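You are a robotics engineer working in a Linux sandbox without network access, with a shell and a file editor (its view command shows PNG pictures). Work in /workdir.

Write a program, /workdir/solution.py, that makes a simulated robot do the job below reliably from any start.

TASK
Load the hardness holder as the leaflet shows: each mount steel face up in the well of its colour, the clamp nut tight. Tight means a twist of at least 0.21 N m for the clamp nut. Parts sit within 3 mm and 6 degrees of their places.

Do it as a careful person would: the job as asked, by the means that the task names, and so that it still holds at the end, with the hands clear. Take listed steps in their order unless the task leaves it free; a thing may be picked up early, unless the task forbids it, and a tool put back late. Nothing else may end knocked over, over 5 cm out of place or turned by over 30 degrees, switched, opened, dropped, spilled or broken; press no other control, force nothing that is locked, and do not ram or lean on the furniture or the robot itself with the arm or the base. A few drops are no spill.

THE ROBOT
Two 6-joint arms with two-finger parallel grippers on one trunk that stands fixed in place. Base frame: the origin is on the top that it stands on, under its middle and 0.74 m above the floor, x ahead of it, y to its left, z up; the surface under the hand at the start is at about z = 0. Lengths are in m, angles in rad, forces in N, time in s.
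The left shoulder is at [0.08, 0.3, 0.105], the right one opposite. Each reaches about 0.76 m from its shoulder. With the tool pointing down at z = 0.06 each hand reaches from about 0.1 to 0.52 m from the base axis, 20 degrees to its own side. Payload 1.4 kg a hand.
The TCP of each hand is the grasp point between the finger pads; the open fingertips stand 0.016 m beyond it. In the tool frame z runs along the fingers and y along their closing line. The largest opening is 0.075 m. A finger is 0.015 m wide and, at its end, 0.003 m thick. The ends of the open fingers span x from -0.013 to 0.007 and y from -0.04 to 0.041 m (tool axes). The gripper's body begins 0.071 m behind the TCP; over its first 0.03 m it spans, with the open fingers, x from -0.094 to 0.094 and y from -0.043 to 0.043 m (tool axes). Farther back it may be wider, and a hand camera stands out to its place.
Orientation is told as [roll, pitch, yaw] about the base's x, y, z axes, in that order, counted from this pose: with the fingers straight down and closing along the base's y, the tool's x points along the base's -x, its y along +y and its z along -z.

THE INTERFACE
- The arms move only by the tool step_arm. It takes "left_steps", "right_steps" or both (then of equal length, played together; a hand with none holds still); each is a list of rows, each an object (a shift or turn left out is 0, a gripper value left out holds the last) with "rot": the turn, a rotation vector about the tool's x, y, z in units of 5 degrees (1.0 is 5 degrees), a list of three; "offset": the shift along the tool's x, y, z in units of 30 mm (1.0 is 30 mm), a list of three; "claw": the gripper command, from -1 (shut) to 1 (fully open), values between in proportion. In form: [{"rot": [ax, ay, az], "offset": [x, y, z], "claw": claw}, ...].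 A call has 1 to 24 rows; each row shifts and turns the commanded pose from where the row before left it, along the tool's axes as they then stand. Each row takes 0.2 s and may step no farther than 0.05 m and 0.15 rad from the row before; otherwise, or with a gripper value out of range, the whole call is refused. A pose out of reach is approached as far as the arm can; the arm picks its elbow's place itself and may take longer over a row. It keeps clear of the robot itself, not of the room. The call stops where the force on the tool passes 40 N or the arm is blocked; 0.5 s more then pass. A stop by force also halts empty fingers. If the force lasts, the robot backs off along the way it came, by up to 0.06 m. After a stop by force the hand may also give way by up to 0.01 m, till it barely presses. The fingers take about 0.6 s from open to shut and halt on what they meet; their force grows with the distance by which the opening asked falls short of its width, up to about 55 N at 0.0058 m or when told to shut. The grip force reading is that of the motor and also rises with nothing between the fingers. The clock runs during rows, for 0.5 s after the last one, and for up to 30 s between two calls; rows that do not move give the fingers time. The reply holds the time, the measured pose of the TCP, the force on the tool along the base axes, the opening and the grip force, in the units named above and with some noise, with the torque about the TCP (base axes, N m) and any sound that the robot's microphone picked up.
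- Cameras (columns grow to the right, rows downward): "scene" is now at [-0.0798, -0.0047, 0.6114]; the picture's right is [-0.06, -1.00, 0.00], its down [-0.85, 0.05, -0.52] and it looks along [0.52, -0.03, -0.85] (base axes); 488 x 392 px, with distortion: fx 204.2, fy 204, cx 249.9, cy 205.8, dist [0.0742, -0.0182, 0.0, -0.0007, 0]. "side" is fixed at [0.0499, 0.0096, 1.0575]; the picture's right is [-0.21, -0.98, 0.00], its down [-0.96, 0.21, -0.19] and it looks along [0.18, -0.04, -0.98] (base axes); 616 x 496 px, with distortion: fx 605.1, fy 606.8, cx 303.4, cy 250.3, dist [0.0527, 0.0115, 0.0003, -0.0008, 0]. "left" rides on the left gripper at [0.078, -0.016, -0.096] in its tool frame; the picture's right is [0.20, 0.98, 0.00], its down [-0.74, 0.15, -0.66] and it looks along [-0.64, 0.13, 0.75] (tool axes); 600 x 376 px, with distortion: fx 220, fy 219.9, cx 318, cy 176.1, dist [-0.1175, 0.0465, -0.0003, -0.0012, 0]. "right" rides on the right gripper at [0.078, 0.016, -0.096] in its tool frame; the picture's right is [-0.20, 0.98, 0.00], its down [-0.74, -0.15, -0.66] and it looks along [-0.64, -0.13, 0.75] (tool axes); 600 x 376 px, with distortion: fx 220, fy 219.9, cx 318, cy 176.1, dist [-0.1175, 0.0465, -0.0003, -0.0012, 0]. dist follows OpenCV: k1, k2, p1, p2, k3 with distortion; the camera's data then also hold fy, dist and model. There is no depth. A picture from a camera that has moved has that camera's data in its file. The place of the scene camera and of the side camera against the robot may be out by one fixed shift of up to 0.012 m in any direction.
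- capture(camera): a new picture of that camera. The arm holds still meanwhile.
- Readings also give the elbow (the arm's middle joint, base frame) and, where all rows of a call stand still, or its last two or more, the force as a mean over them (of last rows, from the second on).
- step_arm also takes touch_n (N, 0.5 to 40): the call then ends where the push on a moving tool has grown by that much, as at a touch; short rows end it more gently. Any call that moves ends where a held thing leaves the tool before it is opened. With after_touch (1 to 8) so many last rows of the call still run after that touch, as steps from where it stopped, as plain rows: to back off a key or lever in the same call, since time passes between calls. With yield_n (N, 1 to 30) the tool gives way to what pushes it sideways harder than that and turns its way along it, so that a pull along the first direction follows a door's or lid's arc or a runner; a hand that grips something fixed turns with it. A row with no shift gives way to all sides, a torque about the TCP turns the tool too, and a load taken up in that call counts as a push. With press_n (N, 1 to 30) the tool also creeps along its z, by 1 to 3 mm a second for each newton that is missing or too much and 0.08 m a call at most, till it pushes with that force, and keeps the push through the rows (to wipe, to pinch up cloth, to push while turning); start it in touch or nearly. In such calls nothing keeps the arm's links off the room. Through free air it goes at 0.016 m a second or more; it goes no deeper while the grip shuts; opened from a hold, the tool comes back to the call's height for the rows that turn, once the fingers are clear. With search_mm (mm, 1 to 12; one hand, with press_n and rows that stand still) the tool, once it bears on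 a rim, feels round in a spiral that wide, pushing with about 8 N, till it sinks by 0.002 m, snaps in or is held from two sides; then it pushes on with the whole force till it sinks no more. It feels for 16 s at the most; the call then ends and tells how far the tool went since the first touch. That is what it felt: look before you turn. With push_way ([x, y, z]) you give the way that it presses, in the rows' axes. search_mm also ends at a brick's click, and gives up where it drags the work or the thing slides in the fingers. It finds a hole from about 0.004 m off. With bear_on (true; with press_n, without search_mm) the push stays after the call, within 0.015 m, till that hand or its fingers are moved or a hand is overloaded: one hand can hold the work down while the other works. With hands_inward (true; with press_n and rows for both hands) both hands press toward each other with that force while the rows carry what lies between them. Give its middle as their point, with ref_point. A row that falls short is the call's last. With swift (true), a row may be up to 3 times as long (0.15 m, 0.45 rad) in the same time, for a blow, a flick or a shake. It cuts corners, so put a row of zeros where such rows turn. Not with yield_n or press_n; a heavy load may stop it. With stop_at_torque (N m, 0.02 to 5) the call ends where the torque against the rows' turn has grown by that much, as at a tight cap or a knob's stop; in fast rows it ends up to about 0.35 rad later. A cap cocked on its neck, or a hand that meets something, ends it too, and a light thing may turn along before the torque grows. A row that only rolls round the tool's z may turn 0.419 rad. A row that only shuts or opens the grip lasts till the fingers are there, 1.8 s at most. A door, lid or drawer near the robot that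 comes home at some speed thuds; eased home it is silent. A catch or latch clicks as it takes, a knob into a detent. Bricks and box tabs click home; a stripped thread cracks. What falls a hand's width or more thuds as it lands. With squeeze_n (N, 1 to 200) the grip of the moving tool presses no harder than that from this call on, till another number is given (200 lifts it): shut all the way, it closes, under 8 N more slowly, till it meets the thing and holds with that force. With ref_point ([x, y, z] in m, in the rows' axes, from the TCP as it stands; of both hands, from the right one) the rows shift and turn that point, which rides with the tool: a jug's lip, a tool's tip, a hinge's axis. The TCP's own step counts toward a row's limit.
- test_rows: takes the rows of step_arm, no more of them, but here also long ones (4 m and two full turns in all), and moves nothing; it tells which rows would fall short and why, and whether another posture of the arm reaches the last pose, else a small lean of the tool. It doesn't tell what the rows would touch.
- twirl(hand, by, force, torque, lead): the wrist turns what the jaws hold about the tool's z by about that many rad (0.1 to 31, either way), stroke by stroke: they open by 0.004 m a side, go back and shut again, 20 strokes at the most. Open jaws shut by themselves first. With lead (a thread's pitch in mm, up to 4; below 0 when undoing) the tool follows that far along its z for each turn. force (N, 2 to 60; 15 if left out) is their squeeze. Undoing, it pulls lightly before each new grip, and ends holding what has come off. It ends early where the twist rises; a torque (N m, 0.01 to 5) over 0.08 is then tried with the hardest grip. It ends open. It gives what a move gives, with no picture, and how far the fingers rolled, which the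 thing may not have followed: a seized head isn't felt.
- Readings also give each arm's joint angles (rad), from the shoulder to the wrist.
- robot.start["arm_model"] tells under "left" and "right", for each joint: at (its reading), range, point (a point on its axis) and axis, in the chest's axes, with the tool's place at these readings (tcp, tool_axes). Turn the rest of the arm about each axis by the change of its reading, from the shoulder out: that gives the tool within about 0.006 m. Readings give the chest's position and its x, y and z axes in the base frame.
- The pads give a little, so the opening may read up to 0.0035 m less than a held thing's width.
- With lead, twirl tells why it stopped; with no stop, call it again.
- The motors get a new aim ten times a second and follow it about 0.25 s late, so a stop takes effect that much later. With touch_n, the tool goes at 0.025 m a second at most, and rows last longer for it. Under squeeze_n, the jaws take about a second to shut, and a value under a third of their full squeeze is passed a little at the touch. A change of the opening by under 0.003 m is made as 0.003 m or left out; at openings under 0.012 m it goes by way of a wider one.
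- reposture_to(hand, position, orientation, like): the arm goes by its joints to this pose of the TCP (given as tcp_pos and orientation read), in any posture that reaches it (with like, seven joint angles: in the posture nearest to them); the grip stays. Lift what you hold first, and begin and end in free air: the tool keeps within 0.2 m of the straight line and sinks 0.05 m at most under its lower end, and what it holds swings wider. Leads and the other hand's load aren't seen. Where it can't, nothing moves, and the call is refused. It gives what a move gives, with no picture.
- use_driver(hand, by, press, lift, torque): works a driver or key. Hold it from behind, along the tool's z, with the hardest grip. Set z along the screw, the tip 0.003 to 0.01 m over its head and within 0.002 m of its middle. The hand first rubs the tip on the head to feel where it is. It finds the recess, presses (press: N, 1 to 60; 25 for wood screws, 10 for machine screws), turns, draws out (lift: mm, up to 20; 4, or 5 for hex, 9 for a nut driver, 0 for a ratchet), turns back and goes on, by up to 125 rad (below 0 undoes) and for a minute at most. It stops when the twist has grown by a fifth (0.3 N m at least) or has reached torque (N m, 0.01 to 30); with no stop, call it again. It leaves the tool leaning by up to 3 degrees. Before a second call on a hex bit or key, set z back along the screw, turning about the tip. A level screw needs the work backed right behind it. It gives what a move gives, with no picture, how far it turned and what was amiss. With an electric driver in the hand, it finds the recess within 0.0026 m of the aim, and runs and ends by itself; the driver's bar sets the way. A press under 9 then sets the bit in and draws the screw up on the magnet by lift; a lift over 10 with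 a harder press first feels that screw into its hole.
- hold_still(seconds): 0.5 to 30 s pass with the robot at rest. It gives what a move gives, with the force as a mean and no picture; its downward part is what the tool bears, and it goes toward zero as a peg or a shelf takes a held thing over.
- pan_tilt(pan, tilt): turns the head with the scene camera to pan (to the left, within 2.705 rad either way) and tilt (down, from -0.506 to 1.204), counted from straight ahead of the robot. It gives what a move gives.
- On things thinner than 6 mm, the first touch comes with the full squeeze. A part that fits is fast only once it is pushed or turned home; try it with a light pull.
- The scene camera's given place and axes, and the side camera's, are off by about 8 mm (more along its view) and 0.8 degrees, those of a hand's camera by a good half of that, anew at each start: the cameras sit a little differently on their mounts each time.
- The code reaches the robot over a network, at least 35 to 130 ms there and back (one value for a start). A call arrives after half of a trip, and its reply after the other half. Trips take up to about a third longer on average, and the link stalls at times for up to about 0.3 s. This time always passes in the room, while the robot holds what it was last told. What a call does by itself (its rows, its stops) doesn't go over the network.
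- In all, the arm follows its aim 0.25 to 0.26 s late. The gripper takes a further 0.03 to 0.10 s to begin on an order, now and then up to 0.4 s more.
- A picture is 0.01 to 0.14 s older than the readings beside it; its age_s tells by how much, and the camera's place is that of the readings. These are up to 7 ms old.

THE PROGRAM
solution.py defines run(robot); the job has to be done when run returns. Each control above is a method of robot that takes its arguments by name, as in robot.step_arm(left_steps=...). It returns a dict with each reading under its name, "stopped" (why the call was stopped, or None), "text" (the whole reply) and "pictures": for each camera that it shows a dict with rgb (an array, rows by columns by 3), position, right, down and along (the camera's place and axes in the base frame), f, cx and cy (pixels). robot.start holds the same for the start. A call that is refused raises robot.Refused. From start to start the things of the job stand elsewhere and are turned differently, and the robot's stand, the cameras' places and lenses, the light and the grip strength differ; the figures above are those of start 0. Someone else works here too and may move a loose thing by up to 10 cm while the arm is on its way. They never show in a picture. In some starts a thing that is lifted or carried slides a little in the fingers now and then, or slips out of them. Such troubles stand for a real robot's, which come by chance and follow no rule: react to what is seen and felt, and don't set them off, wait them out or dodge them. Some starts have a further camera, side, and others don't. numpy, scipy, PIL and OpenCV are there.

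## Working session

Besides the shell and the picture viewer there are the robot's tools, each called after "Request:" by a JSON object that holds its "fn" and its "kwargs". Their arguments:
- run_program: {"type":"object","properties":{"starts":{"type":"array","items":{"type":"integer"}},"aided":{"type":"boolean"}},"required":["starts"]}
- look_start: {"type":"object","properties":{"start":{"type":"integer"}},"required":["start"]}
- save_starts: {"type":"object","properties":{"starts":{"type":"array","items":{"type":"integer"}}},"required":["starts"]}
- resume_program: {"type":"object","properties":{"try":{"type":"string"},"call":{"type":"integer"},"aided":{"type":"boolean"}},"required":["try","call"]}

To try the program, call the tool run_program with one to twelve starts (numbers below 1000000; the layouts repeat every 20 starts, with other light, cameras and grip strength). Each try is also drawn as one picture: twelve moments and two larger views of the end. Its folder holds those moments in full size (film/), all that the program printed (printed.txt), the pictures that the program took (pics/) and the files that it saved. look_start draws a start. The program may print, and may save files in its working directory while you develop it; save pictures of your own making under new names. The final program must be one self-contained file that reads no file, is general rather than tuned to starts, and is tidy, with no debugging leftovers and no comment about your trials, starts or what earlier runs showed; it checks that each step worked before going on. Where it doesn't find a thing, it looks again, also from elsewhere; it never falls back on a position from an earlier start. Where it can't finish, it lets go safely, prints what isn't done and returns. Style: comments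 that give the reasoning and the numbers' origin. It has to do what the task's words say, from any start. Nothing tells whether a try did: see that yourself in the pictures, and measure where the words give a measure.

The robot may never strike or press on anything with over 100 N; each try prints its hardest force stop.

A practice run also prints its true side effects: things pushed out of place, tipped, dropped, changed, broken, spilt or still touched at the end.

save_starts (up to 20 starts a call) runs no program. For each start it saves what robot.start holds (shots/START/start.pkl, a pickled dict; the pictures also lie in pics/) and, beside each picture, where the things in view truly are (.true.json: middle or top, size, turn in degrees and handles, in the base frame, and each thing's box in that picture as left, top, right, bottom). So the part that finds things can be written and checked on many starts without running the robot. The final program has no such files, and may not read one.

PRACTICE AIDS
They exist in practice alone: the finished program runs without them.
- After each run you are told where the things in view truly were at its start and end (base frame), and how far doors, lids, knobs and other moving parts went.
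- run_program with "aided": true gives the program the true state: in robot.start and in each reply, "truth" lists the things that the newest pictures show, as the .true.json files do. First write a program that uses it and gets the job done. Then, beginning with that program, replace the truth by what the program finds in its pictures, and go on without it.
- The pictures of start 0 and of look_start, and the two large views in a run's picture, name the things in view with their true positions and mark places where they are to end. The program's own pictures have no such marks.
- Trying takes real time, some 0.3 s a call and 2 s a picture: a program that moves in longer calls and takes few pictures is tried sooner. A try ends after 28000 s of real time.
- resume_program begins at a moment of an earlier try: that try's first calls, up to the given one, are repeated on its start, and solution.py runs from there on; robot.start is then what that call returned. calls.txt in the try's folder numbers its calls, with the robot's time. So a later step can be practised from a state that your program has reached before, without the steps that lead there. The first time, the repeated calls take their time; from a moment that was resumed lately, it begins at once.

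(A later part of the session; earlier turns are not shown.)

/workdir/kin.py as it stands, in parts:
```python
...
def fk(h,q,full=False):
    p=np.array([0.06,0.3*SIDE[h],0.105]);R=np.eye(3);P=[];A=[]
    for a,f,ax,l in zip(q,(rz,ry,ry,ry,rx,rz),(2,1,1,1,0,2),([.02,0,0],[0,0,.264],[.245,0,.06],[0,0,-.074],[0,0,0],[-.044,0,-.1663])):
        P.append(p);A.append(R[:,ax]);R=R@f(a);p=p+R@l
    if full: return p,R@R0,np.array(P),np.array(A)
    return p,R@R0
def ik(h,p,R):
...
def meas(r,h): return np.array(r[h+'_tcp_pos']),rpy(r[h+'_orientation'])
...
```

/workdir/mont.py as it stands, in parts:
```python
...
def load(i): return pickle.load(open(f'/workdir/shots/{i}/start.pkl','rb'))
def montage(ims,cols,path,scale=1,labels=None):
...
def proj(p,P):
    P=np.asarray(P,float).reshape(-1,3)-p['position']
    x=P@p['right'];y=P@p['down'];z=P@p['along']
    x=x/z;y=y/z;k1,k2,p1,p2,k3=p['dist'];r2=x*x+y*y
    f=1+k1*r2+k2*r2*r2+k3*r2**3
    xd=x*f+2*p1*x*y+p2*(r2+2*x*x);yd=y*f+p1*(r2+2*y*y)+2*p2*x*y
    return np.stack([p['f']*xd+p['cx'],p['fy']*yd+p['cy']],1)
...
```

```bash
cd /workdir; python3 -c "
from kin import *
import pickle
np.set_printoptions(precision=0)
for s in (4,11,12):
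  L=pickle.load(open(f'runs/004_start{s}/log.pkl','rb'))
  for hh in ('right','left'):
    pq=None;pc=None;big=[];n=0
    for e in L:
        if e[0]!='go' or e[1]!=hh:continue
        h,p,R,r,tag,nr=e[1:]
        qc=ik(h,p,R);qm=ik(h,*meas(r,h))
        if pq is not None:
            if tag=='big': big.append(np.r_[qm-qc,qm-pq])
            n+=1
            if s==4 and hh=='right' and n<17: print(tag,nr,'dcmd',(qc-pc)*1e3,'lag',(qm-qc)*1e3,'dq',(qm-pq)*1e3,np.array(r[h+'_contact_force']))
        pq=qm;pc=qc
    b=np.array(big)*1e3
    pos=[b[b[:,6+j]>30,j] for j in range(6)];neg=[b[b[:,6+j]<-30,j] for j in range(6)]
    print(s,hh,'pos',[f'{x.mean():.0f}~{x.std():.0f}' for x in pos],'neg',[f'{x.mean():.0f}~{x.std():.0f}' for x in neg])
"
```

```text
big 13 dcmd [906. -24.  75. -77. 148. 876.] lag [ -2.  27. -26.  30. -21. -26.] dq [912. -12.  63. -30. 107. 843.] [1. 2. 1.]
hold 1 dcmd [0. 0. 0. 0. 0. 0.] lag [ -0.  28. -27.  31. -22. -13.] dq [ 2.  1. -1.  1. -1. 13.] [2. 4. 2.]
hold 11 dcmd [0. 0. 0. 0. 0. 0.] lag [ -0.  27. -26.  31. -22. -13.] dq [ 0. -1.  1. -1. -0. -0.] [2. 2. 2.]
small 1 dcmd [  7. -20. -20.  30. -17. -22.] lag [-7. 33. -8.  3. -6.  8.] dq [ -0. -15.  -2.   3.  -1.  -2.] [ 1.  1. -0.]
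small 1 dcmd [  3. -10. -10.  15.  -8. -11.] lag [ -5.  25.   3. -13.   2.  10.] dq [  6. -18.   1.  -1.  -1.  -8.] [ 2.  1. -1.]
small 1 dcmd [ 2. -5. -5.  7. -4. -6.] lag [ -6.  29.   8. -20.   6.  15.] dq [-0. -1.  0.  1. -0. -1.] [ 0. -0. -1.]
small 1 dcmd [ 2. -5. -5.  8. -4. -5.] lag [ -2.  34.  13. -19.   9.  12.] dq [ 6. -0. -0.  9. -1. -9.] [ 0. -1. -1.]
small 1 dcmd [ -7.  20.  20. -30.  17.  22.] lag [  3.  13.  -5.   8.  -6. -10.] dq [-2. -1.  2. -4.  2.  0.] [ 1. -0. -0.]
small 1 dcmd [ -7.  20.  20. -30.  17.  22.] lag [  8.  -3. -25.  28. -22. -23.] dq [-2.  4. -0. -9.  1. 10.] [0. 1. 2.]
small 1 dcmd [-2.  5.  5. -8.  4.  6.] lag [  9.  -8. -24.  27. -24. -16.] dq [-1.  0.  6. -9.  2. 12.] [1. 1. 2.]
small 1 dcmd [-2.  5.  5. -7.  4.  5.] lag [  6. -13. -23.  27. -23. -16.] dq [-4. -0.  6. -8.  5.  5.] [0. 1. 1.]
small 1 dcmd [ -4.  10.  10. -15.   9.  11.] lag [  7. -18. -21.  25. -22. -15.] dq [ -3.   5.  12. -16.   9.  12.] [-0. -0.  2.]
small 1 dcmd [  7. -20. -20.  30. -17. -22.] lag [ 2.  1. -0. -7. -5.  7.] dq [ 2. -1.  1. -3.  0.  0.] [ 1.  1. -0.]
small 1 dcmd [  7. -20. -20.  30. -17. -22.] lag [ -2.  19.  19. -29.   9.   9.] dq [  3.  -1.  -1.   9.  -3. -21.] [ 1.  0. -1.]
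small 1 dcmd [ 2. -5. -5.  7. -4. -5.] lag [ -4.  25.  22. -27.  14.  12.] dq [-1.  0. -2.  9.  1. -2.] [-0.  0. -1.]
big 8 dcmd [ -46.  -79.  128. -285. -170. -896.] lag [  8.  25. -11.  29.  23.  33.] dq [ -34.  -78.   95. -230. -161. -875.] [3. 3. 2.]
4 right pos ['-6~3', '-23~4', '-18~7', '-35~6', '-26~3', '-35~7'] neg ['7~2', '26~6', '26~7', '36~10', '27~3', '31~8']
4 left pos ['-4~2', '-18~4', '-27~6', '-17~4', '-26~3', '-39~6'] neg ['9~2', '37~3', '11~7', '28~8', '23~5', '32~9']
11 right pos ['-6~4', '-22~6', '-21~8', '-26~12', '-24~6', '-35~7'] neg ['7~5', '32~6', '20~9', '32~7', '24~3', '39~11']
11 left pos ['-5~4', '-18~6', '-20~6', '-26~6', '-24~4', '-38~6'] neg ['7~2', '24~3', '23~8', '37~9', '20~5', '36~6']
12 right pos ['-4~4', '-20~4', '-21~4', '-28~7', '-19~5', '-31~8'] neg ['6~2', '29~4', '24~7', '28~9', '24~5', '31~7']
12 left pos ['-8~2', '-21~3', '-22~4', '-25~6', '-20~3', '-38~5'] neg ['8~3', '27~3', '25~4', '27~4', '19~5', '33~9']
```

```bash
cd /workdir; cat > vis0.py <<'E'
import cv2,pickle
from kin import *
from mont import montage
def rod(v): return cv2.Rodrigues(np.asarray(v,float))[0]
class View:
    def __init__(s,pic):
        s.pic=pic;s.rgb=pic['rgb'];s.img=cv2.GaussianBlur(s.rgb.astype(np.float32),(0,0),0.7)
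        s.t=np.array(pic['position'],float);s.R=Rot.from_matrix(np.array([pic['right'],pic['down'],pic['along']]).T).as_matrix()
        s.h,s.w=s.rgb.shape[:2]
    def pix(s,P):
        p=s.pic;z=np.maximum(P[...,2],1e-3);x=P[...,0]/z;y=P[...,1]/z
        k1,k2,p1,p2,k3=p['dist'];r2=x*x+y*y;f=1+r2*(k1+r2*(k2+r2*k3))
        return np.stack([p['f']*(x*f+2*p1*x*y+p2*(r2+2*x*x))+p['cx'],p['fy']*(y*f+p1*(r2+2*y*y)+2*p2*x*y)+p['cy']],-1)
    def ray(s,uv):
        p=s.pic;K=np.array([[p['f'],0,p['cx']],[0,p['fy'],p['cy']],[0,0,1]])
        x=cv2.undistortPointsIter(np.asarray(uv,float).reshape(-1,1,2),K,np.array(p['dist'],float),None,None,(3,50,1e-9))[:,0]
        return np.c_[x,np.ones(len(x))]
    def sample(s,uv):
        uv=np.clip(uv,-1e4,1e4).astype(np.float32);return cv2.remap(s.img,uv[...,0],uv[...,1],cv2.INTER_LINEAR,borderMode=cv2.BORDER_REPLICATE)
    def normals(s,P,T):
        uv=s.pix(P);d=s.pix(P+1e-4*T)-uv;d/=np.linalg.norm(d,axis=1)[:,None]+1e-12
        return uv,np.c_[-d[:,1],d[:,0]]
    def inside(s,uv,m=3): return (uv[:,0]>m)&(uv[:,0]<s.w-1-m)&(uv[:,1]>m)&(uv[:,1]<s.h-1-m)
def circ(c,r,n=40):
    a=np.arange(n)*2*np.pi/n;u=np.c_[np.cos(a),np.sin(a),0*a]
    return np.array(c)+r*u,np.c_[-u[:,1],u[:,0],0*a]
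def line(a,b,n=20):
    a=np.array(a,float);b=np.array(b,float);return a+np.linspace(.03,.97,n)[:,None]*(b-a),np.tile((b-a)/np.linalg.norm(b-a),(n,1))
def edges(v,uv,n,C,reach):
    o=np.arange(-reach-1,reach+1.01,.5)
    S=v.sample(uv[:,None]+o[None,:,None]*n[:,None]);D=S[:,2:]-S[:,:-2];o=o[1:-1]
    k=np.linalg.norm(C,axis=1)
    g=np.where(k[:,None]>0,np.einsum('ijk,ik->ij',D,C/(k[:,None]+1e-9)),np.linalg.norm(D,axis=2))
    m=g[:,1:-1];pk=(m>=g[:,:-2])&(m>g[:,2:])&(m>0)
    sc=np.where(pk,np.sqrt(np.abs(m))*np.exp(-.5*(o[1:-1]/reach)**2),0);j=sc.argmax(1)+1;i=np.arange(len(j))
    a,b,c=g[i,j-1],g[i,j],g[i,j+1]
    d=o[j]+.25*np.clip((a-c)/(a-2*b+c-1e-6),-1,1)
    return d,np.where(sc.max(1)>0,b,0)
def fit(v,shape,x,sig,reaches=(8,5,3,2,2),mask=None,x0=None):
    x=np.array(x,float);x0=x.copy() if x0 is None else x0;sig=np.array(sig,float)
    for reach in reaches:
        P,T,C=shape(x);uv,n=v.normals(P,T);ok=v.inside(uv)&(P[:,2]>.02)
        if mask is not None: ok&=mask[np.clip(uv[:,1],0,v.h-1).astype(int),np.clip(uv[:,0],0,v.w-1).astype(int)]==0
        d,g=edges(v,uv,n,C,reach);w0=ok*g*g/(g*g+100)*(g>3);tg=(uv*n).sum(1)+d
        f=lambda x:(v.pix(shape(x)[0])*n).sum(1)
        f0=f(x);J=np.stack([(f(x+1e-3*e)-f0)*1e3 for e in np.diag(sig)],1);z=np.zeros(len(x))
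        for sc in (reach*.6,reach*.4,reach*.25,reach*.25):
            r=tg-f0-J@z;w=w0/(1+(r/sc)**2)**2
            H=J.T@(J*w[:,None])+np.eye(len(x))
            z=z+np.linalg.solve(H,J.T@(w*r)-z-(x-x0)/sig)
        x=x+z*sig
    r=tg-f0-J@z
    return x,dict(r=r,w=w,ok=ok,g=g,uv=uv+d[:,None]*n,n=n,H=H,good=ok&(np.abs(r)<.8)&(g>4))
def draw(v,pts,scale=3,col=(255,0,255),im=None):
    if im is None: im=cv2.resize(v.rgb,None,fx=scale,fy=scale,interpolation=cv2.INTER_CUBIC)
    for p in pts:
        if np.all(np.abs(p)<3000): cv2.circle(im,(int((p[0]+.5)*scale),int((p[1]+.5)*scale)),1,col,-1)
    return im
E
cat > geo1.py <<'E'
from vis0 import *
import sys
COL=dict(green=(60,160,90),blue=(70,120,200),yellow=(240,200,60),white=(240,240,240),black=None,red=(210,70,70))
def holder(g):
    Rw,ro,ri,zr,zt,px,pr=g[:7]
    P=[];T=[];C=[];G=[]
    def add(pt,c,k):
        P.append(pt[0]);T.append(pt[1]);C.append(np.tile(c,(len(pt[0]),1)));G.extend([k]*len(pt[0]))
    for i,(k,c) in enumerate(COL.items()):
        a=np.radians(30+60*i);ctr=[Rw*np.cos(a),Rw*np.sin(a),zr]
        c=np.zeros(3) if c is None else np.array(c)-80.
        add(circ(ctr,ro,48),-c,k+'o');add(circ(ctr,ri,40),c,k+'i')
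    for s in(1,-1): add(circ([s*px,0,zt],pr,20),np.ones(3),'pin')
    K=[[.08,.085,zt],[-.08,.085,zt],[-.08,-.085,zt],[.08,-.085,zt]]
    for i in range(4): add(line(K[i],K[(i+1)%4],30),np.zeros(3),'edge')
    return np.vstack(P),np.vstack(T),np.vstack(C),np.array(G)
g0=np.array([.055,.0215,.016,.03,.03,.066,.007])
def gmask(h):
    m=np.zeros((376,600),np.uint8)
    if h=='right': poly=[[(262,140),(280,180),(285,280),(150,300),(185,240)],[(385,120),(535,245),(480,330),(410,300),(380,170)],[(150,275),(490,290),(490,376),(190,376)]]
    else: poly=[[(258,122),(135,235),(175,300),(240,290),(268,170)],[(375,143),(445,215),(475,290),(352,270),(358,180)],[(165,275),(475,255),(430,376),(190,376)]]
    for p in poly: cv2.fillPoly(m,[np.array(p)],1)
    return cv2.dilate(m,np.ones((15,15),np.uint8))
def campose(v,x): return v.R@rod(x[:3]),v.t+x[3:6]
def coarse(v,P,T,C,mask,rng=40):
    best=(-1,)
    im=cv2.GaussianBlur(v.img,(0,0),1.2);gx=cv2.Sobel(im,-1,1,0)/8;gy=cv2.Sobel(im,-1,0,1)/8
    gx[mask>0]=0;gy[mask>0]=0
    nm=np.sqrt((gx**2+gy**2).sum(2))[...,None]+6
    G=np.pad(np.dstack([gx/nm,gy/nm]),((2*rng,2*rng),(2*rng,2*rng),(0,0)))
    k=np.linalg.norm(C,axis=1)>0;P,T,C=P[k][::2],T[k][::2],C[k][::2];C=C/np.linalg.norm(C,axis=1)[:,None]
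    for a in np.radians([-5,-2.5,0,2.5,5]):
        R=v.R@rod([0,0,a]);uv,n=v.normals((P-v.t)@R,T@R);ok=v.inside(uv,-rng+1)
        S=np.zeros((2*rng+1,2*rng+1),np.float32)
        for u,nn,c in zip(np.round(uv[ok]).astype(int),n[ok],C[ok]):
            S+=G[u[1]+rng:u[1]+3*rng+1,u[0]+rng:u[0]+3*rng+1]@np.r_[nn[0]*c,nn[1]*c].astype(np.float32)
        j=np.unravel_index(S.argmax(),S.shape)
        if S.max()>best[0]:
            uu=uv[ok];best=(S.max(),a,uu,uu+[j[1]-rng,j[0]-rng])
    A=v.ray(best[2]);B=v.ray(best[3]);A/=np.linalg.norm(A,axis=1)[:,None];B/=np.linalg.norm(B,axis=1)[:,None]
    return (Rot.from_rotvec([0,0,best[1]])*Rot.align_vectors(A,B)[0]).as_rotvec()
def loadrun(path):
    L=pickle.load(open(path,'rb'));st=L[0][1]
    H=np.array([t['centre'] for t in st['truth'] if t['name']=='holder base'][0]);H[2]=0
    return L,H
if __name__=='__main__':
  out=[];ims=[]
  for s in(4,11,12):
    L,H=loadrun(f'runs/004_start{s}/log.pkl')
    P,T,C,G=holder(g0);P=P+H
    for e in L:
        if e[0]!='cap':continue
        h=e[1];v=View(e[2]['pictures'][h]);m=gmask(h)
        x=np.r_[coarse(v,P,T,C,m),0,0,0]
        def shape(x):
            R,t=campose(v,x);return (P-t)@R,T@R,C
        x,f=fit(v,shape,x,[.05]*3+[.01]*3,(10,8,6,4,3,2,2),m)
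        out.append((s,h,H,e,x,f))
        if len(out)%17==3: ims.append(draw(v,v.pix(shape(x)[0]),1))
    print(s,[f"{o[5]['good'].sum()/o[5]['ok'].sum():.2f}" for o in out if o[0]==s])
  pickle.dump(out,open('v/geo1.pkl','wb'));montage(ims[:9],3,'v/a.png')
E
time python3 geo1.py
```

```text
4 ['0.76', '0.79', '0.78', '0.68', '0.66', '0.75', '0.75', '0.67', '0.69', '0.66', '0.67', '0.69', '0.73', '0.68', '0.71', '0.68', '0.63', '0.63', '0.62', '0.70', '0.71', '0.67', '0.65', '0.73', '0.68', '0.67', '0.67', '0.69', '0.76', '0.68', '0.77', '0.78', '0.75', '0.74', '0.66', '0.65', '0.65', '0.80', '0.69', '0.68', '0.67', '0.78', '0.74', '0.80', '0.77', '0.80', '0.72', '0.69', '0.69', '0.82', '0.62', '0.79', '0.63', '0.78', '0.75', '0.78', '0.79', '0.83', '0.71', '0.72']
11 ['0.82', '0.82', '0.82', '0.69', '0.72', '0.71', '0.71', '0.68', '0.75', '0.75', '0.74', '0.65', '0.69', '0.67', '0.74', '0.69', '0.72', '0.71', '0.71', '0.79', '0.74', '0.71', '0.77', '0.64', '0.64', '0.63', '0.66', '0.77', '0.70', '0.63', '0.71', '0.72', '0.70', '0.81', '0.69', '0.75', '0.64', '0.73', '0.83', '0.82', '0.81', '0.71', '0.75', '0.77', '0.83', '0.75', '0.84', '0.86', '0.88', '0.76', '0.86', '0.71', '0.77', '0.65', '0.81', '0.84', '0.84', '0.71', '0.81', '0.68']
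12 ['0.79', '0.78', '0.79', '0.75', '0.66', '0.74', '0.80', '0.79', '0.74', '0.75', '0.76', '0.77', '0.79', '0.73', '0.70', '0.78', '0.69', '0.70', '0.69', '0.77', '0.76', '0.77', '0.78', '0.79', '0.74', '0.75', '0.72', '0.68', '0.24', '0.67', '0.67', '0.71', '0.70', '0.70', '0.69', '0.83', '0.85', '0.74', '0.79', '0.78', '0.80', '0.81', '0.66', '0.85', '0.88', '0.80', '0.74', '0.74', '0.73', '0.85', '0.72', '0.82', '0.73', '0.62', '0.77', '0.75', '0.77', '0.71', '0.78', '0.84']
real	0m9.811s
user	0m8.519s
sys	0m1.267s
```

View /workdir/v/a.png

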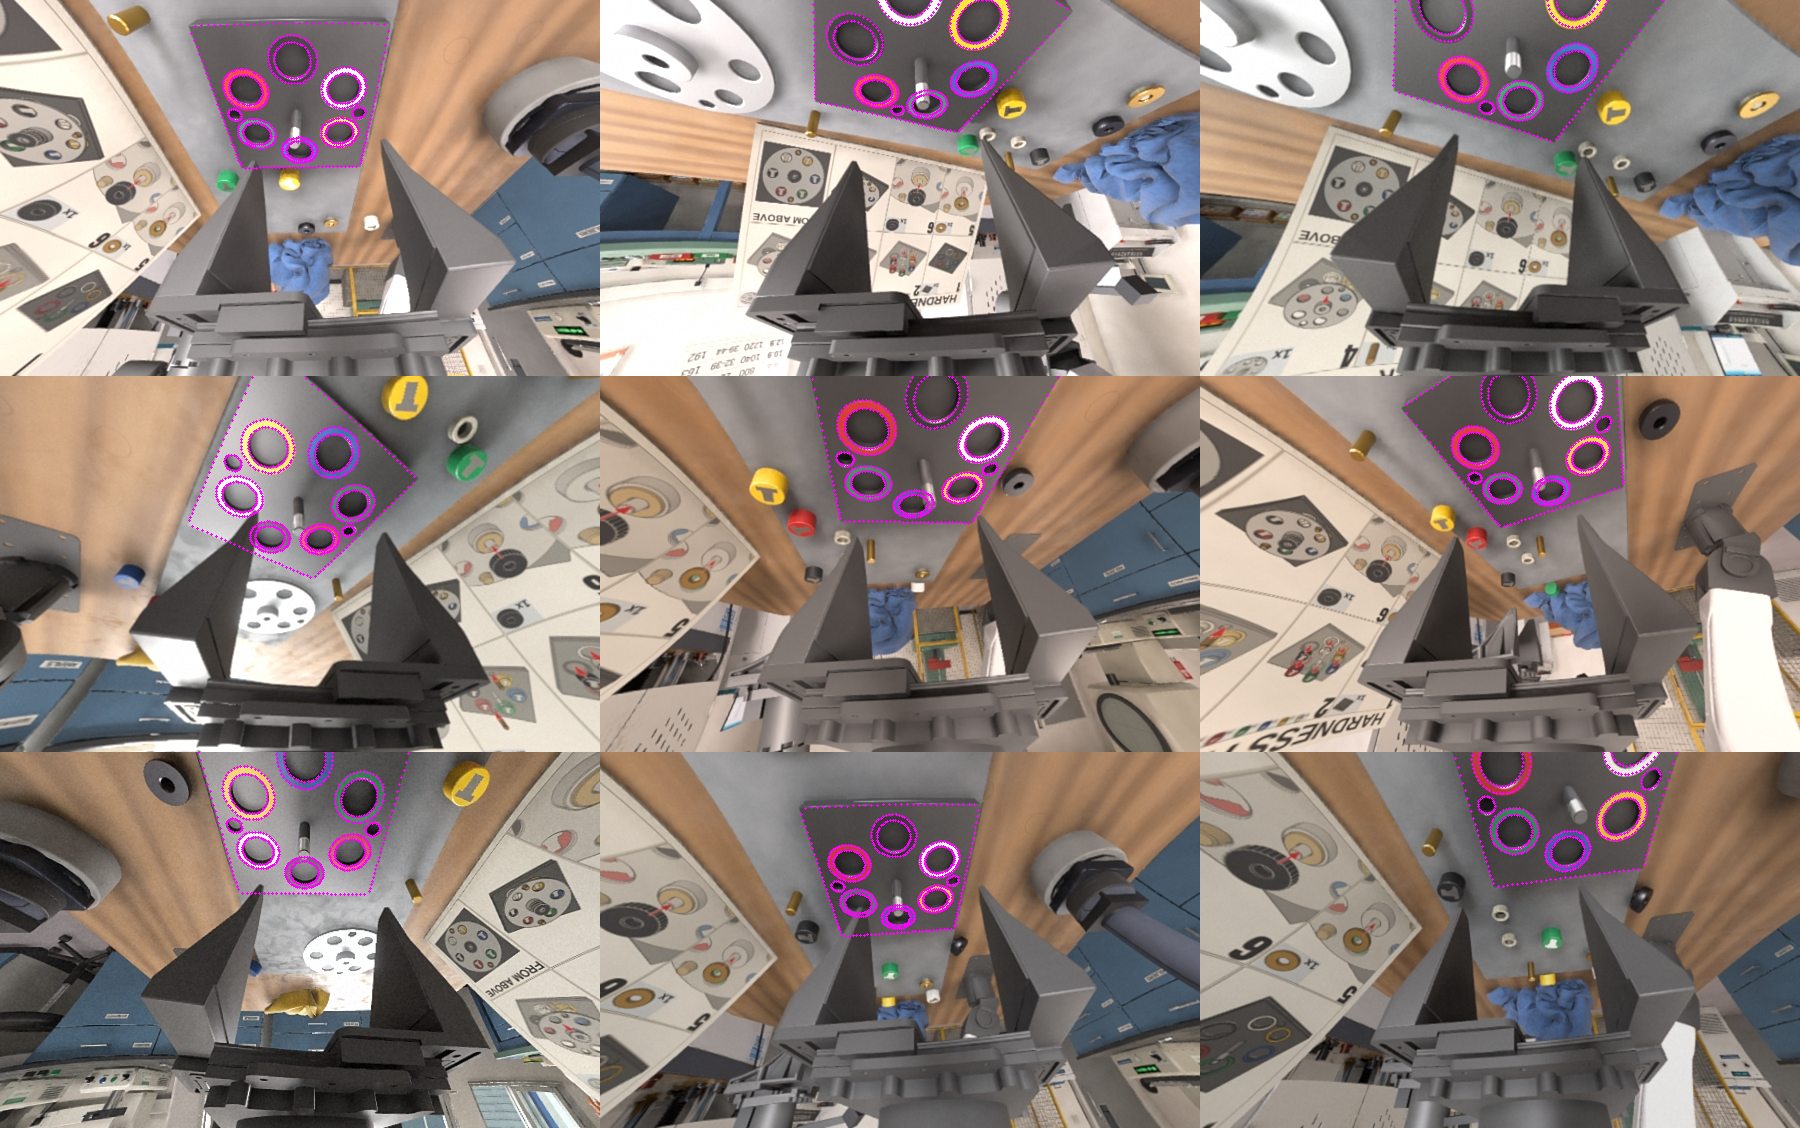

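```bash
cd /workdir; cat > geo2.py <<'E'
from geo1 import *
out=pickle.load(open('v/geo1.pkl','rb'))
out=[list(o) for o in out if o[5]['good'].sum()/o[5]['ok'].sum()>.5]
g=g0.copy();free=[0,1,2,3,5,6]
V=[View(o[3][2]['pictures'][o[1]]) for o in out]
for it in range(4):
    HH=np.zeros((len(free),)*2);bb=np.zeros(len(free));P0,T,C,G=holder(g)
    dP=[(holder(g+1e-5*np.eye(7)[j])[0]-P0) for j in free]
    for o,v in zip(out,V):
        P=P0+o[2]
        def shape(x,d=0):
            R,t=campose(v,x);return (P+d-t)@R,T@R,C
        x,f=fit(v,shape,o[4],[.2]*3+[.05]*3,(3,2,2),gmask(o[1]));o[4]=x;o[5]=f
        F=lambda x,d=0:(v.pix(shape(x,d)[0])*f['n']).sum(1)
        f0=F(x);Jx=np.stack([(F(x+1e-5*e)-f0)*1e5 for e in np.eye(6)],1);Jg=np.stack([(F(x,d)-f0)*1e5 for d in dP],1)
        w=f['w'][:,None];Jg=Jg-Jx@np.linalg.solve(Jx.T@(w*Jx),Jx.T@(w*Jg))
        HH+=Jg.T@(w*Jg);bb+=Jg.T@(f['w']*f['r'])
    g[free]+=np.linalg.solve(HH,bb);print(g*1e3,np.mean([o[5]['good'].sum()/o[5]['ok'].sum() for o in out]))
for k in np.unique(G):
    r=np.concatenate([o[5]['r'][(G==k)&o[5]['ok']] for o in out]);print(k,'%.2f %.2f'%(np.median(r),1.48*np.median(np.abs(r-np.median(r)))),end='; ')
pickle.dump(out,open('v/geo2.pkl','wb'))
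print()
for o in out[:60:3]: 
    v=View(o[3][2]['pictures'][o[1]]);print(o[1][0],np.round(np.degrees(v.R@o[4][:3]),2),np.round(o[4][3:]*1e3,1),np.round(ik(o[1],*meas(o[3][3],o[1])),2))
E
time python3 geo2.py
```

```text
[54.6046 21.617  16.0262 30.0459 30.     65.9847  6.7844] 0.7368450085355001
[54.3614 21.6691 16.0863 30.0976 30.     65.9545  6.6641] 0.8373860974476969
[54.2406 21.6735 16.1314 30.1525 30.     65.9256  6.5911] 0.8589084238381658
[54.182  21.6666 16.1578 30.2033 30.     65.9026  6.5421] 0.86358394904324
blacki -0.08 1.18; blacko -0.12 0.20; bluei -0.08 0.61; blueo 0.03 0.20; edge 0.06 0.29; greeni -0.13 0.48; greeno 0.03 0.18; pin -0.23 0.65; redi -0.16 0.37; redo 0.11 0.21; whitei 0.13 0.27; whiteo 0.06 0.18; yellowi 0.11 0.30; yellowo 0.03 0.17; 
r [-0.32 -1.47 -0.43] [-4.4  5.  -2.9] [ 0.93  0.25 -0.14 -0.2   0.12  0.83]
r [-0.55 -1.05  0.41] [-3.2  5.7 -4. ] [ 0.9   0.15 -0.02 -0.44 -0.02 -0.04]
r [-0.18 -1.72 -0.34] [-7.   6.3 -2.1] [ 0.98  0.39 -0.35 -0.2   0.29  1.11]
r [-0.5  -0.78  0.03] [-2.1  4.8 -4.7] [ 0.85  0.22 -0.06 -0.33 -0.19 -0.98]
r [-0.28 -1.64 -0.3 ] [-4.9  6.  -4.4] [ 0.94  0.44 -0.33 -0.24 -0.04  0.45]
r [-0.3  -1.26 -0.31] [-1.4  5.1 -6.3] [ 0.89  0.36 -0.24 -0.2  -0.24 -0.98]
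r [-0.3  -1.07  0.03] [-2.1  5.9 -4.9] [ 0.95  0.26 -0.03 -0.56 -0.17 -0.54]
r [-0.02 -1.4   0.03] [-5.4  6.8 -5. ] [ 1.08  0.41 -0.24 -0.34  0.1   0.84]
r [-0.16 -0.88  0.27] [-3.1  4.  -4.8] [ 0.86  0.28 -0.16 -0.25 -0.15 -1.04]
r [-0.66 -1.15 -0.68] [-2.3  5.6 -4.6] [ 0.86  0.01  0.24 -0.61 -0.1  -0.29]
l [ 4.71 -0.38 -2.81] [14.   5.5  1.1] [-0.98  0.46 -0.35 -0.2  -0.1  -0.77]
l [ 6.33 -0.34 -3.34] [14.  11.6 -4.8] [-0.99  0.37 -0.27 -0.23  0.08  0.36]
l [ 6.52  0.65 -3.41] [  6.7  11.3 -11.2] [-0.85  0.39 -0.29 -0.23  0.13  1.12]
l [ 6.58 -0.45 -2.91] [12.7 12.2 -7.6] [-0.98  0.34 -0.23 -0.28  0.12  0.57]
l [ 5.22 -0.07 -3.39] [12.6  6.  -0.9] [-0.9   0.34 -0.23 -0.31 -0.07 -0.4 ]
l [ 4.51 -0.09 -2.36] [10.5  5.6 -0.7] [-0.85  0.15 -0.06 -0.24 -0.35 -0.87]
l [ 6.27 -0.86 -2.32] [13.3  9.8 -4. ] [-0.95  0.22 -0.03 -0.54  0.01  0.03]
l [ 6.04 -0.59 -2.96] [11.3  6.9 -4. ] [-0.9   0.35 -0.3  -0.19 -0.04  0.22]
l [ 5.54 -0.66 -2.28] [ 9.3  6.8 -0.5] [-0.85  0.38 -0.37 -0.32 -0.11 -0.37]
l [ 5.01 -0.24 -2.49] [14.   7.3 -1.8] [-0.99  0.24 -0.15 -0.35 -0.09 -0.56]
real	0m5.417s
user	0m4.857s
sys	0m0.752s
```

```bash
cd /workdir; cat > geo3.py <<'E'
from geo1 import *
from scipy.optimize import least_squares
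out=pickle.load(open('v/geo2.pkl','rb'))
g=np.array([.054,.0216,.0162,.0303,.03,.066,.0065]);P0,T,C,G=holder(g)
D={}
for o in out:
    v=View(o[3][2]['pictures'][o[1]]);P=P0+o[2]
    def shape(x):
        R,t=campose(v,x);return (P-t)@R,T@R,C
    x,f=fit(v,shape,o[4],[.2]*3+[.05]*3,(3,2,2),gmask(o[1]))
    p,R=meas(o[3][3],o[1]);Rc,tc=campose(v,x)
    D.setdefault((o[0],o[1]),[]).append(dict(q=ik(o[1],p,R),mR=R.T@v.R,mt=R.T@(v.t-p),Rc=Rc,tc=tc,r=o[3][3],H=o[2]))
pickle.dump(D,open('v/geo3.pkl','wb'))
for k,d in D.items():
    print(k,np.mean([e['mt'] for e in d],0),np.std([e['mt'] for e in d],0),Rot.from_matrix([e['mR'] for e in d]).mean().as_rotvec())
E
python3 geo3.py; cat > geo4.py <<'E'
from vis0 import *
from scipy.optimize import least_squares
D=pickle.load(open('v/geo3.pkl','rb'))
def torque(h,q):
    p,R,P,A=fk(h,q,True)
    W=P[4];coms=[(1,(P[1]+P[2])/2,1.3),(2,(P[2]+P[3])/2,1.0),(3,(P[3]+P[4])/2,.4),(4,W+R@[0,0,.02],.35),(5,W+R@[0.005,0,.07],.6)]
    return np.array([sum(A[j]@np.cross(c-P[j],[0,0,-9.81*m]) for l,c,m in coms if l>=j) for j in range(6)])
for k,d in D.items():
    h=k[1];mR=Rot.from_matrix([e['mR'] for e in d]).mean().as_matrix();mt=np.mean([e['mt'] for e in d],0)
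    tq=[torque(h,e['q']) for e in d]
    def res(x,mode):
        r=[]
        for e,t in zip(d,tq):
            q=e['q']+x[:6]
            if mode>0:q=q+x[15:21]*(t-np.mean(tq,0))
            p,R=fk(h,q);Rc=R@mR@rod(x[6:9]);tc=p+R@(mt+x[9:12])+x[12:15]
            dr=Rot.from_matrix(e['Rc']@Rc.T).as_rotvec()
            hp=e['H']+[0,0,.03]
            r.append(np.r_[dr/.003,(Rc@e['Rc'].T@(hp-e['tc'])+tc-hp)/.0005])
        return np.r_[np.ravel(r),x[:6]/.05,x[6:9]/.008,x[9:12]/.004,x[12:15]/.003,x[15:21]/.1]
    for mode in(0,1):
        s=least_squares(res,np.zeros(21),args=(mode,),loss='soft_l1',f_scale=2);r=s.fun[:6*len(d)].reshape(-1,6)
        print(k,mode,'rot',np.degrees(r[:,:3].std(0)*.003).round(2),'pos',(r[:,3:].std(0)*.5).round(2),'off',(s.x[:6]*1e3).round(),'cam',(s.x[6:15]*1e3).round(1),(s.x[15:]*1e3).round() if mode else '')
E
python3 geo4.py
```

```text
(4, 'right') [ 0.0784  0.0153 -0.0958] [0.0009 0.0007 0.0005] [-0.5143 -0.6334  1.6899]
(4, 'left') [ 0.0774 -0.0167 -0.0961] [0.0005 0.0011 0.0004] [-0.5991 -0.4903  1.304 ]
(11, 'right') [ 0.0786  0.0174 -0.0959] [0.001  0.0011 0.0007] [-0.5167 -0.6343  1.6924]
(11, 'left') [ 0.0789 -0.0166 -0.0965] [0.0006 0.0013 0.0006] [-0.5987 -0.4884  1.3047]
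(12, 'right') [ 0.0776  0.0155 -0.0957] [0.0008 0.0014 0.0008] [-0.5153 -0.6338  1.6914]
(12, 'left') [ 0.0779 -0.0157 -0.0963] [0.0008 0.0015 0.0006] [-0.5999 -0.4881  1.3037]
(4, 'right') 0 rot [0.1  0.13 0.21] pos [1.06 0.76 0.43] off [  7.  -0.   2. -12. -18.  -4.] cam [ 3.5 -4.9 -5.1 -1.5  1.3  2.8 -3.5  1.2 -1.1] 
(4, 'right') 1 rot [0.11 0.14 0.21] pos [1.06 0.7  0.38] off [  8.  -6.   4. -10. -18.  -5.] cam [ 4.9 -5.4 -5.5 -1.4  1.3  2.9 -2.5  2.1 -2.2] [  0.   1.   3.   0. -18.   3.]
(4, 'left') 0 rot [0.12 0.16 0.23] pos [0.89 0.76 0.87] off [ -5. -16.  20.  81.  47. -53.] cam [-10.6   5.4   8.   -0.6  -1.5   2.9  17.7  -9.9  -7.6] 
(4, 'left') 1 rot [0.12 0.16 0.23] pos [0.9  0.75 0.85] off [ -6. -17.  26.  76.  47. -52.] cam [-10.    5.7   8.2  -0.4  -1.5   2.8  18.1  -9.9  -6.5] [  0.   0.  -6.   7. -14.   6.]
(11, 'right') 0 rot [0.24 0.16 0.51] pos [1.38 1.01 0.84] off [ -4.   2. -24.  14. -14.  -5.] cam [ 2.6  2.6  2.8  1.6 -0.2  1.1 -6.9  3.5 -6.2] 
(11, 'right') 1 rot [0.21 0.17 0.51] pos [1.21 0.99 0.7 ] off [ -5. -23.  -3.  18. -13.  -4.] cam [  4.2   2.5   2.5   1.1  -0.1  -0.9  -3.8   8.7 -12. ] [  0.   4.   4.  -3. -12. -94.]
(11, 'left') 0 rot [0.14 0.21 0.51] pos [1.14 0.95 0.44] off [  5.   4. -35.   3.  37.  18.] cam [  2.5  -2.9  -1.1  -3.5  -2.9  -2.1 -11.3  -4.5  -8.6] 
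(11, 'left') 1 rot [0.15 0.2  0.51] pos [1.05 0.93 0.44] off [  4.  -6. -28.   7.  37.  19.] cam [ 1.7 -3.2 -1.3 -3.6 -2.8 -1.9 -9.4 -6.2 -9.8] [ -0.   1.   3.  -9.  19. -14.]
(12, 'right') 0 rot [0.24 0.18 0.4 ] pos [1.02 1.2  0.5 ] off [ -0.   3. -14.  41.  17. -88.] cam [ 1.7  2.5  5.   3.8 -0.2 -5.   6.7 -4.  -4. ] 
(12, 'right') 1 rot [0.21 0.18 0.4 ] pos [1.02 1.16 0.48] off [  1. -10.   6.  34.  17. -89.] cam [ 1.2  2.   4.5  3.4 -0.2 -6.5  8.5 -1.7 -4.4] [ 0.  1. -8.  0.  4. -2.]
(12, 'left') 0 rot [0.14 0.17 0.4 ] pos [0.91 0.89 0.69] off [  1. -10.  15.  12.  18.  25.] cam [-3.7 -0.7  0.1  5.1 -3.1 -2.7  3.2 -2.5 -5.6] 
(12, 'left') 1 rot [0.14 0.17 0.41] pos [0.9  0.82 0.64] off [ -1. -21.  30.   8.  17.  27.] cam [-4.1  0.2  0.8  5.1 -3.2 -1.3  5.1 -4.4 -3.8] [ 0.  2.  4.  8.  8. 13.]
```

```bash
cd /workdir; python3 - <<'E'
from vis0 import *
from mont import load
np.set_printoptions(precision=5)
M={}
for h in('left','right'):
    A=[];B=[]
    for i in range(20):
        d=load(i);v=View(d['pictures'][h]);m=d['arm_model'][h]
        R=Rot.from_matrix(np.array(m['tool_axes']).T).as_matrix();p=np.array(m['tcp'])+[0,0,.105]
        A.append(R.T@(v.t-p));B.append(R.T@v.R)
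    M[h]=(Rot.from_matrix(B).mean().as_matrix(),np.mean(A,0))
    print(h,np.mean(A,0),np.std(A,0),M[h][0].T,Rot.from_matrix(B).as_rotvec().std(0))
pickle.dump(M,open('v/mount.pkl','wb'))
E
python3 - <<'E'
import re
s=open('/workdir/geo3.py').read()
s=s.replace("p,R=meas(o[3][3],o[1]);","M=pickle.load(open('v/mount.pkl','rb'))[o[1]];R=v.R@M[0].T;p=v.t-R@M[1];")
s=s.replace("r=o[3][3],","r=o[3][3],age=v.pic['age_s'],")
open('/workdir/geo3.py','w').write(s)
E
python3 geo3.py >/dev/null; python3 geo4.py
```

```text
left [ 0.07828 -0.01636 -0.09639] [0.00093 0.00075 0.00014] [[ 0.20313  0.97915 -0.00024]
 [-0.73856  0.15306 -0.65658]
 [-0.64286  0.13355  0.75425]] [0.00085 0.00103 0.00104]
right [ 0.07827  0.0161  -0.09585] [0.00108 0.00099 0.00012] [[-0.20267  0.97925 -0.00022]
 [-0.73861 -0.15301 -0.65654]
 [-0.64295 -0.1329   0.75429]] [0.00097 0.00108 0.00114]
(4, 'right') 0 rot [0.14 0.14 0.33] pos [1.18 0.82 0.56] off [  7.   0.  11. -23. -18.  -4.] cam [ 4.  -5.7 -5.1 -1.7  0.4  2.2 -4.6  1.9  0.8] 
(4, 'right') 1 rot [0.14 0.15 0.32] pos [1.15 0.81 0.52] off [  7.  -2.   6. -16. -18.  -5.] cam [ 4.1 -5.9 -5.2 -1.4  0.3  3.8 -4.2  2.3  0.5] [  0.   1.   3.   3.  -1. 110.]
(4, 'left') 0 rot [0.17 0.21 0.38] pos [0.96 1.03 0.88] off [ -8. -13.  27.  72.  47. -50.] cam [-11.2   5.4   8.3  -1.9  -2.    0.6  18.3  -7.1  -7.4] 
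(4, 'left') 1 rot [0.16 0.2  0.38] pos [0.94 1.03 0.88] off [ -9. -14.  30.  72.  48. -49.] cam [-12.9   5.3   8.1  -1.2  -2.1   4.1  18.7  -7.5  -3.7] [-0.  0. -5. 14. 17. 19.]
(11, 'right') 0 rot [0.16 0.18 0.3 ] pos [1.2  0.96 0.87] off [  5.  -0.  14. -20. -14. -15.] cam [ 0.6  1.5  1.3  1.2  1.  -1.6 -2.7  0.9 -0.4] 
(11, 'right') 1 rot [0.16 0.2  0.29] pos [1.1  0.89 0.68] off [  4. -22.  33. -17. -14. -13.] cam [ 0.3  1.9  1.4  1.1  1.1 -0.2 -0.3  5.2 -1.9] [-0.  4.  8. -1. 16. 59.]
(11, 'left') 0 rot [0.17 0.15 0.28] pos [0.72 1.05 0.5 ] off [  2.   1.  -4. -26.  35.  21.] cam [ 3.2 -1.7  0.1 -3.2 -3.4 -4.8 -9.6 -4.2 -4.3] 
(11, 'left') 1 rot [0.18 0.18 0.28] pos [0.71 0.88 0.41] off [ -2. -16.  12. -23.  36.  25.] cam [ 1.2 -1.9 -0.3 -2.9 -3.2 -0.2 -5.8 -6.4 -1.1] [-0.  2.  6. 10. 41.  9.]
(12, 'right') 0 rot [0.16 0.16 0.24] pos [0.84 0.7  0.53] off [  2.   2.  13.  16.  16. -88.] cam [ 0.4  2.2  5.5  1.9 -1.4 -9.4  5.3 -5.7 -2.2] 
(12, 'right') 1 rot [0.15 0.16 0.24] pos [0.82 0.67 0.49] off [  2.  -4.  22.  15.  16. -88.] cam [-1.3  2.2  5.5  2.2 -1.3 -7.2  6.4 -4.2  0. ] [ 0.  1. -9. 15. 21. 13.]
(12, 'left') 0 rot [0.16 0.17 0.31] pos [0.92 0.81 0.68] off [ -4. -12.  18.  10.  18.  30.] cam [-3.5  0.2  0.3  4.6 -2.4 -3.   3.7 -1.9 -5.8] 
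(12, 'left') 1 rot [0.18 0.17 0.3 ] pos [0.86 0.7  0.56] off [ -8. -26.  38.   5.  17.  33.] cam [-4.9  1.4  1.3  5.  -2.5  1.   6.6 -4.1 -1.4] [ 0.  3.  0. 22. 26.  9.]
```

```bash
cd /workdir; python3 - <<'E'
from geo1 import *
np.set_printoptions(precision=1)
M=pickle.load(open('v/mount.pkl','rb'))
L,H=loadrun('runs/004_start4/log.pkl');n=0
for e in L:
    if e[0]!='cap':continue
    h=e[1];v=View(e[2]['pictures'][h]);p,R=meas(e[3],h)
    dr=Rot.from_matrix(v.R@M[h][0].T@R.T).as_rotvec()
    n+=1
    if n<14:print(h,(v.t-p-R@M[h][1])*1e3,dr*1e3,v.pic['age_s'],e[2]['text'][:100],e[2]['taken'])
from mont import load
for i in range(8):
    d=load(i)
    print([ (View(d['pictures'][h]).t-meas(d,h)[0]-meas(d,h)[1]@M[h][1])*1e3 for h in('left','right')])
E
```

```text
right [ 0.7 -0.9 -0. ] [-1.3 -0.2  3.5] 0.049 taken 
right [ 0.3 -1.3  0. ] [-0.   0.8 -1.1] 0.045 taken 
right [ 0.5 -1.3 -0.1] [-1.2 -0.4 -0.9] 0.032 taken 
right [ 0.3 -0.2 -0.2] [ 1.2 -0.1 -8.8] 0.051 taken 
right [ 0.2 -0.4 -0.3] [ 0.1  0.4 -7.6] 0.041 taken 
right [ 0.7 -1.6  0.2] [-2.7  1.4 -0.6] 0.02 taken 
right [ 1.3 -0.6 -0.1] [ 1.5 -0.1  7. ] 0.039 taken 
right [ 0.8 -0.3 -0.2] [-1.2 -1.3 -9. ] 0.027 taken 
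right [ 1.4  0.  -1. ] [ 3.3 -4.1 -6.1] 0.043 taken 
right [ 0.6 -0.9  0. ] [-1.3  1.3 -1.8] 0.026 taken 
right [ 0.5 -0.8  0.1] [-0.2  0.1 -0.7] 0.045 taken 
right [ 0.4 -1.5 -0.4] [-5.7 -1.4 -1.9] 0.036 taken 
right [ 1.5 -1.3  0.1] [-0.9  1.5  9.6] 0.03 taken 
[array([-0.6,  0.9,  0.1]), array([-1.3,  0.5,  0.3])]
[array([-1.3, -0.1, -0.2]), array([-0.9, -1. , -0.2])]
[array([ 1.2, -0.7, -0. ]), array([1.5, 0.4, 0. ])]
[array([ 1.5, -0.3, -0.2]), array([ 1.7,  0.7, -0.3])]
[array([ 0.2, -1.2,  0.1]), array([ 0.7, -1.2,  0.1])]
[array([ 0.8,  0.8, -0.2]), array([ 0.8,  1.7, -0. ])]
[array([-1. , -0.6, -0.1]), array([-0.4, -0.8,  0. ])]
[array([1.2, 0.8, 0.3]), array([0.8, 1.5, 0. ])]
```

```bash
cd /workdir; cat > geo5.py <<'E'
from geo1 import *
out=pickle.load(open('v/geo2.pkl','rb'))
def rect(v,R,t,O,ex,ey,nx,ny,res):
    X,Y=np.meshgrid((np.arange(nx)-nx/2+.5)*res,(np.arange(ny)-ny/2+.5)*res)
    P=(O+X[...,None]*ex+Y[...,None]*ey-t)@R
    uv=v.pix(P).astype(np.float32);return cv2.remap(v.rgb,uv[...,0],uv[...,1],cv2.INTER_CUBIC),uv
if __name__=='__main__':
  acc=0;W=0;ims=[];side=[]
  for o in out:
    v=View(o[3][2]['pictures'][o[1]]);R,t=campose(v,o[4]);m=gmask(o[1])
    im,uv=rect(v,R,t,o[2]+[0,0,.03],np.array([0,-1,0]),np.array([-1,0,0]),900,900,.0002)
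    w=cv2.remap(1-m,uv[...,0],uv[...,1],cv2.INTER_NEAREST).astype(float)[...,None]
    acc=acc+im*w;W=W+w
  A=(acc/np.maximum(W,1)).astype(np.uint8)
  L=pickle.load(open('runs/003_start0/log.pkl','rb'))
  im=[e[2]['pictures'][e[1]]['rgb'] for e in L if e[0]=='cap']
  B=np.vstack([np.hstack([im[0][10:110,440:590],im[5][20:120,340:490]]),np.hstack([im[5][140:240,260:410],im[15][60:160,230:380]]),np.hstack([im[13][80:180,270:420],im[10][80:180,300:450]])])
  montage([A,cv2.resize(B,None,fx=3,fy=3,interpolation=cv2.INTER_CUBIC)],2,'v/a.png')
E
python3 geo5.py
```

```text
(no output)
```

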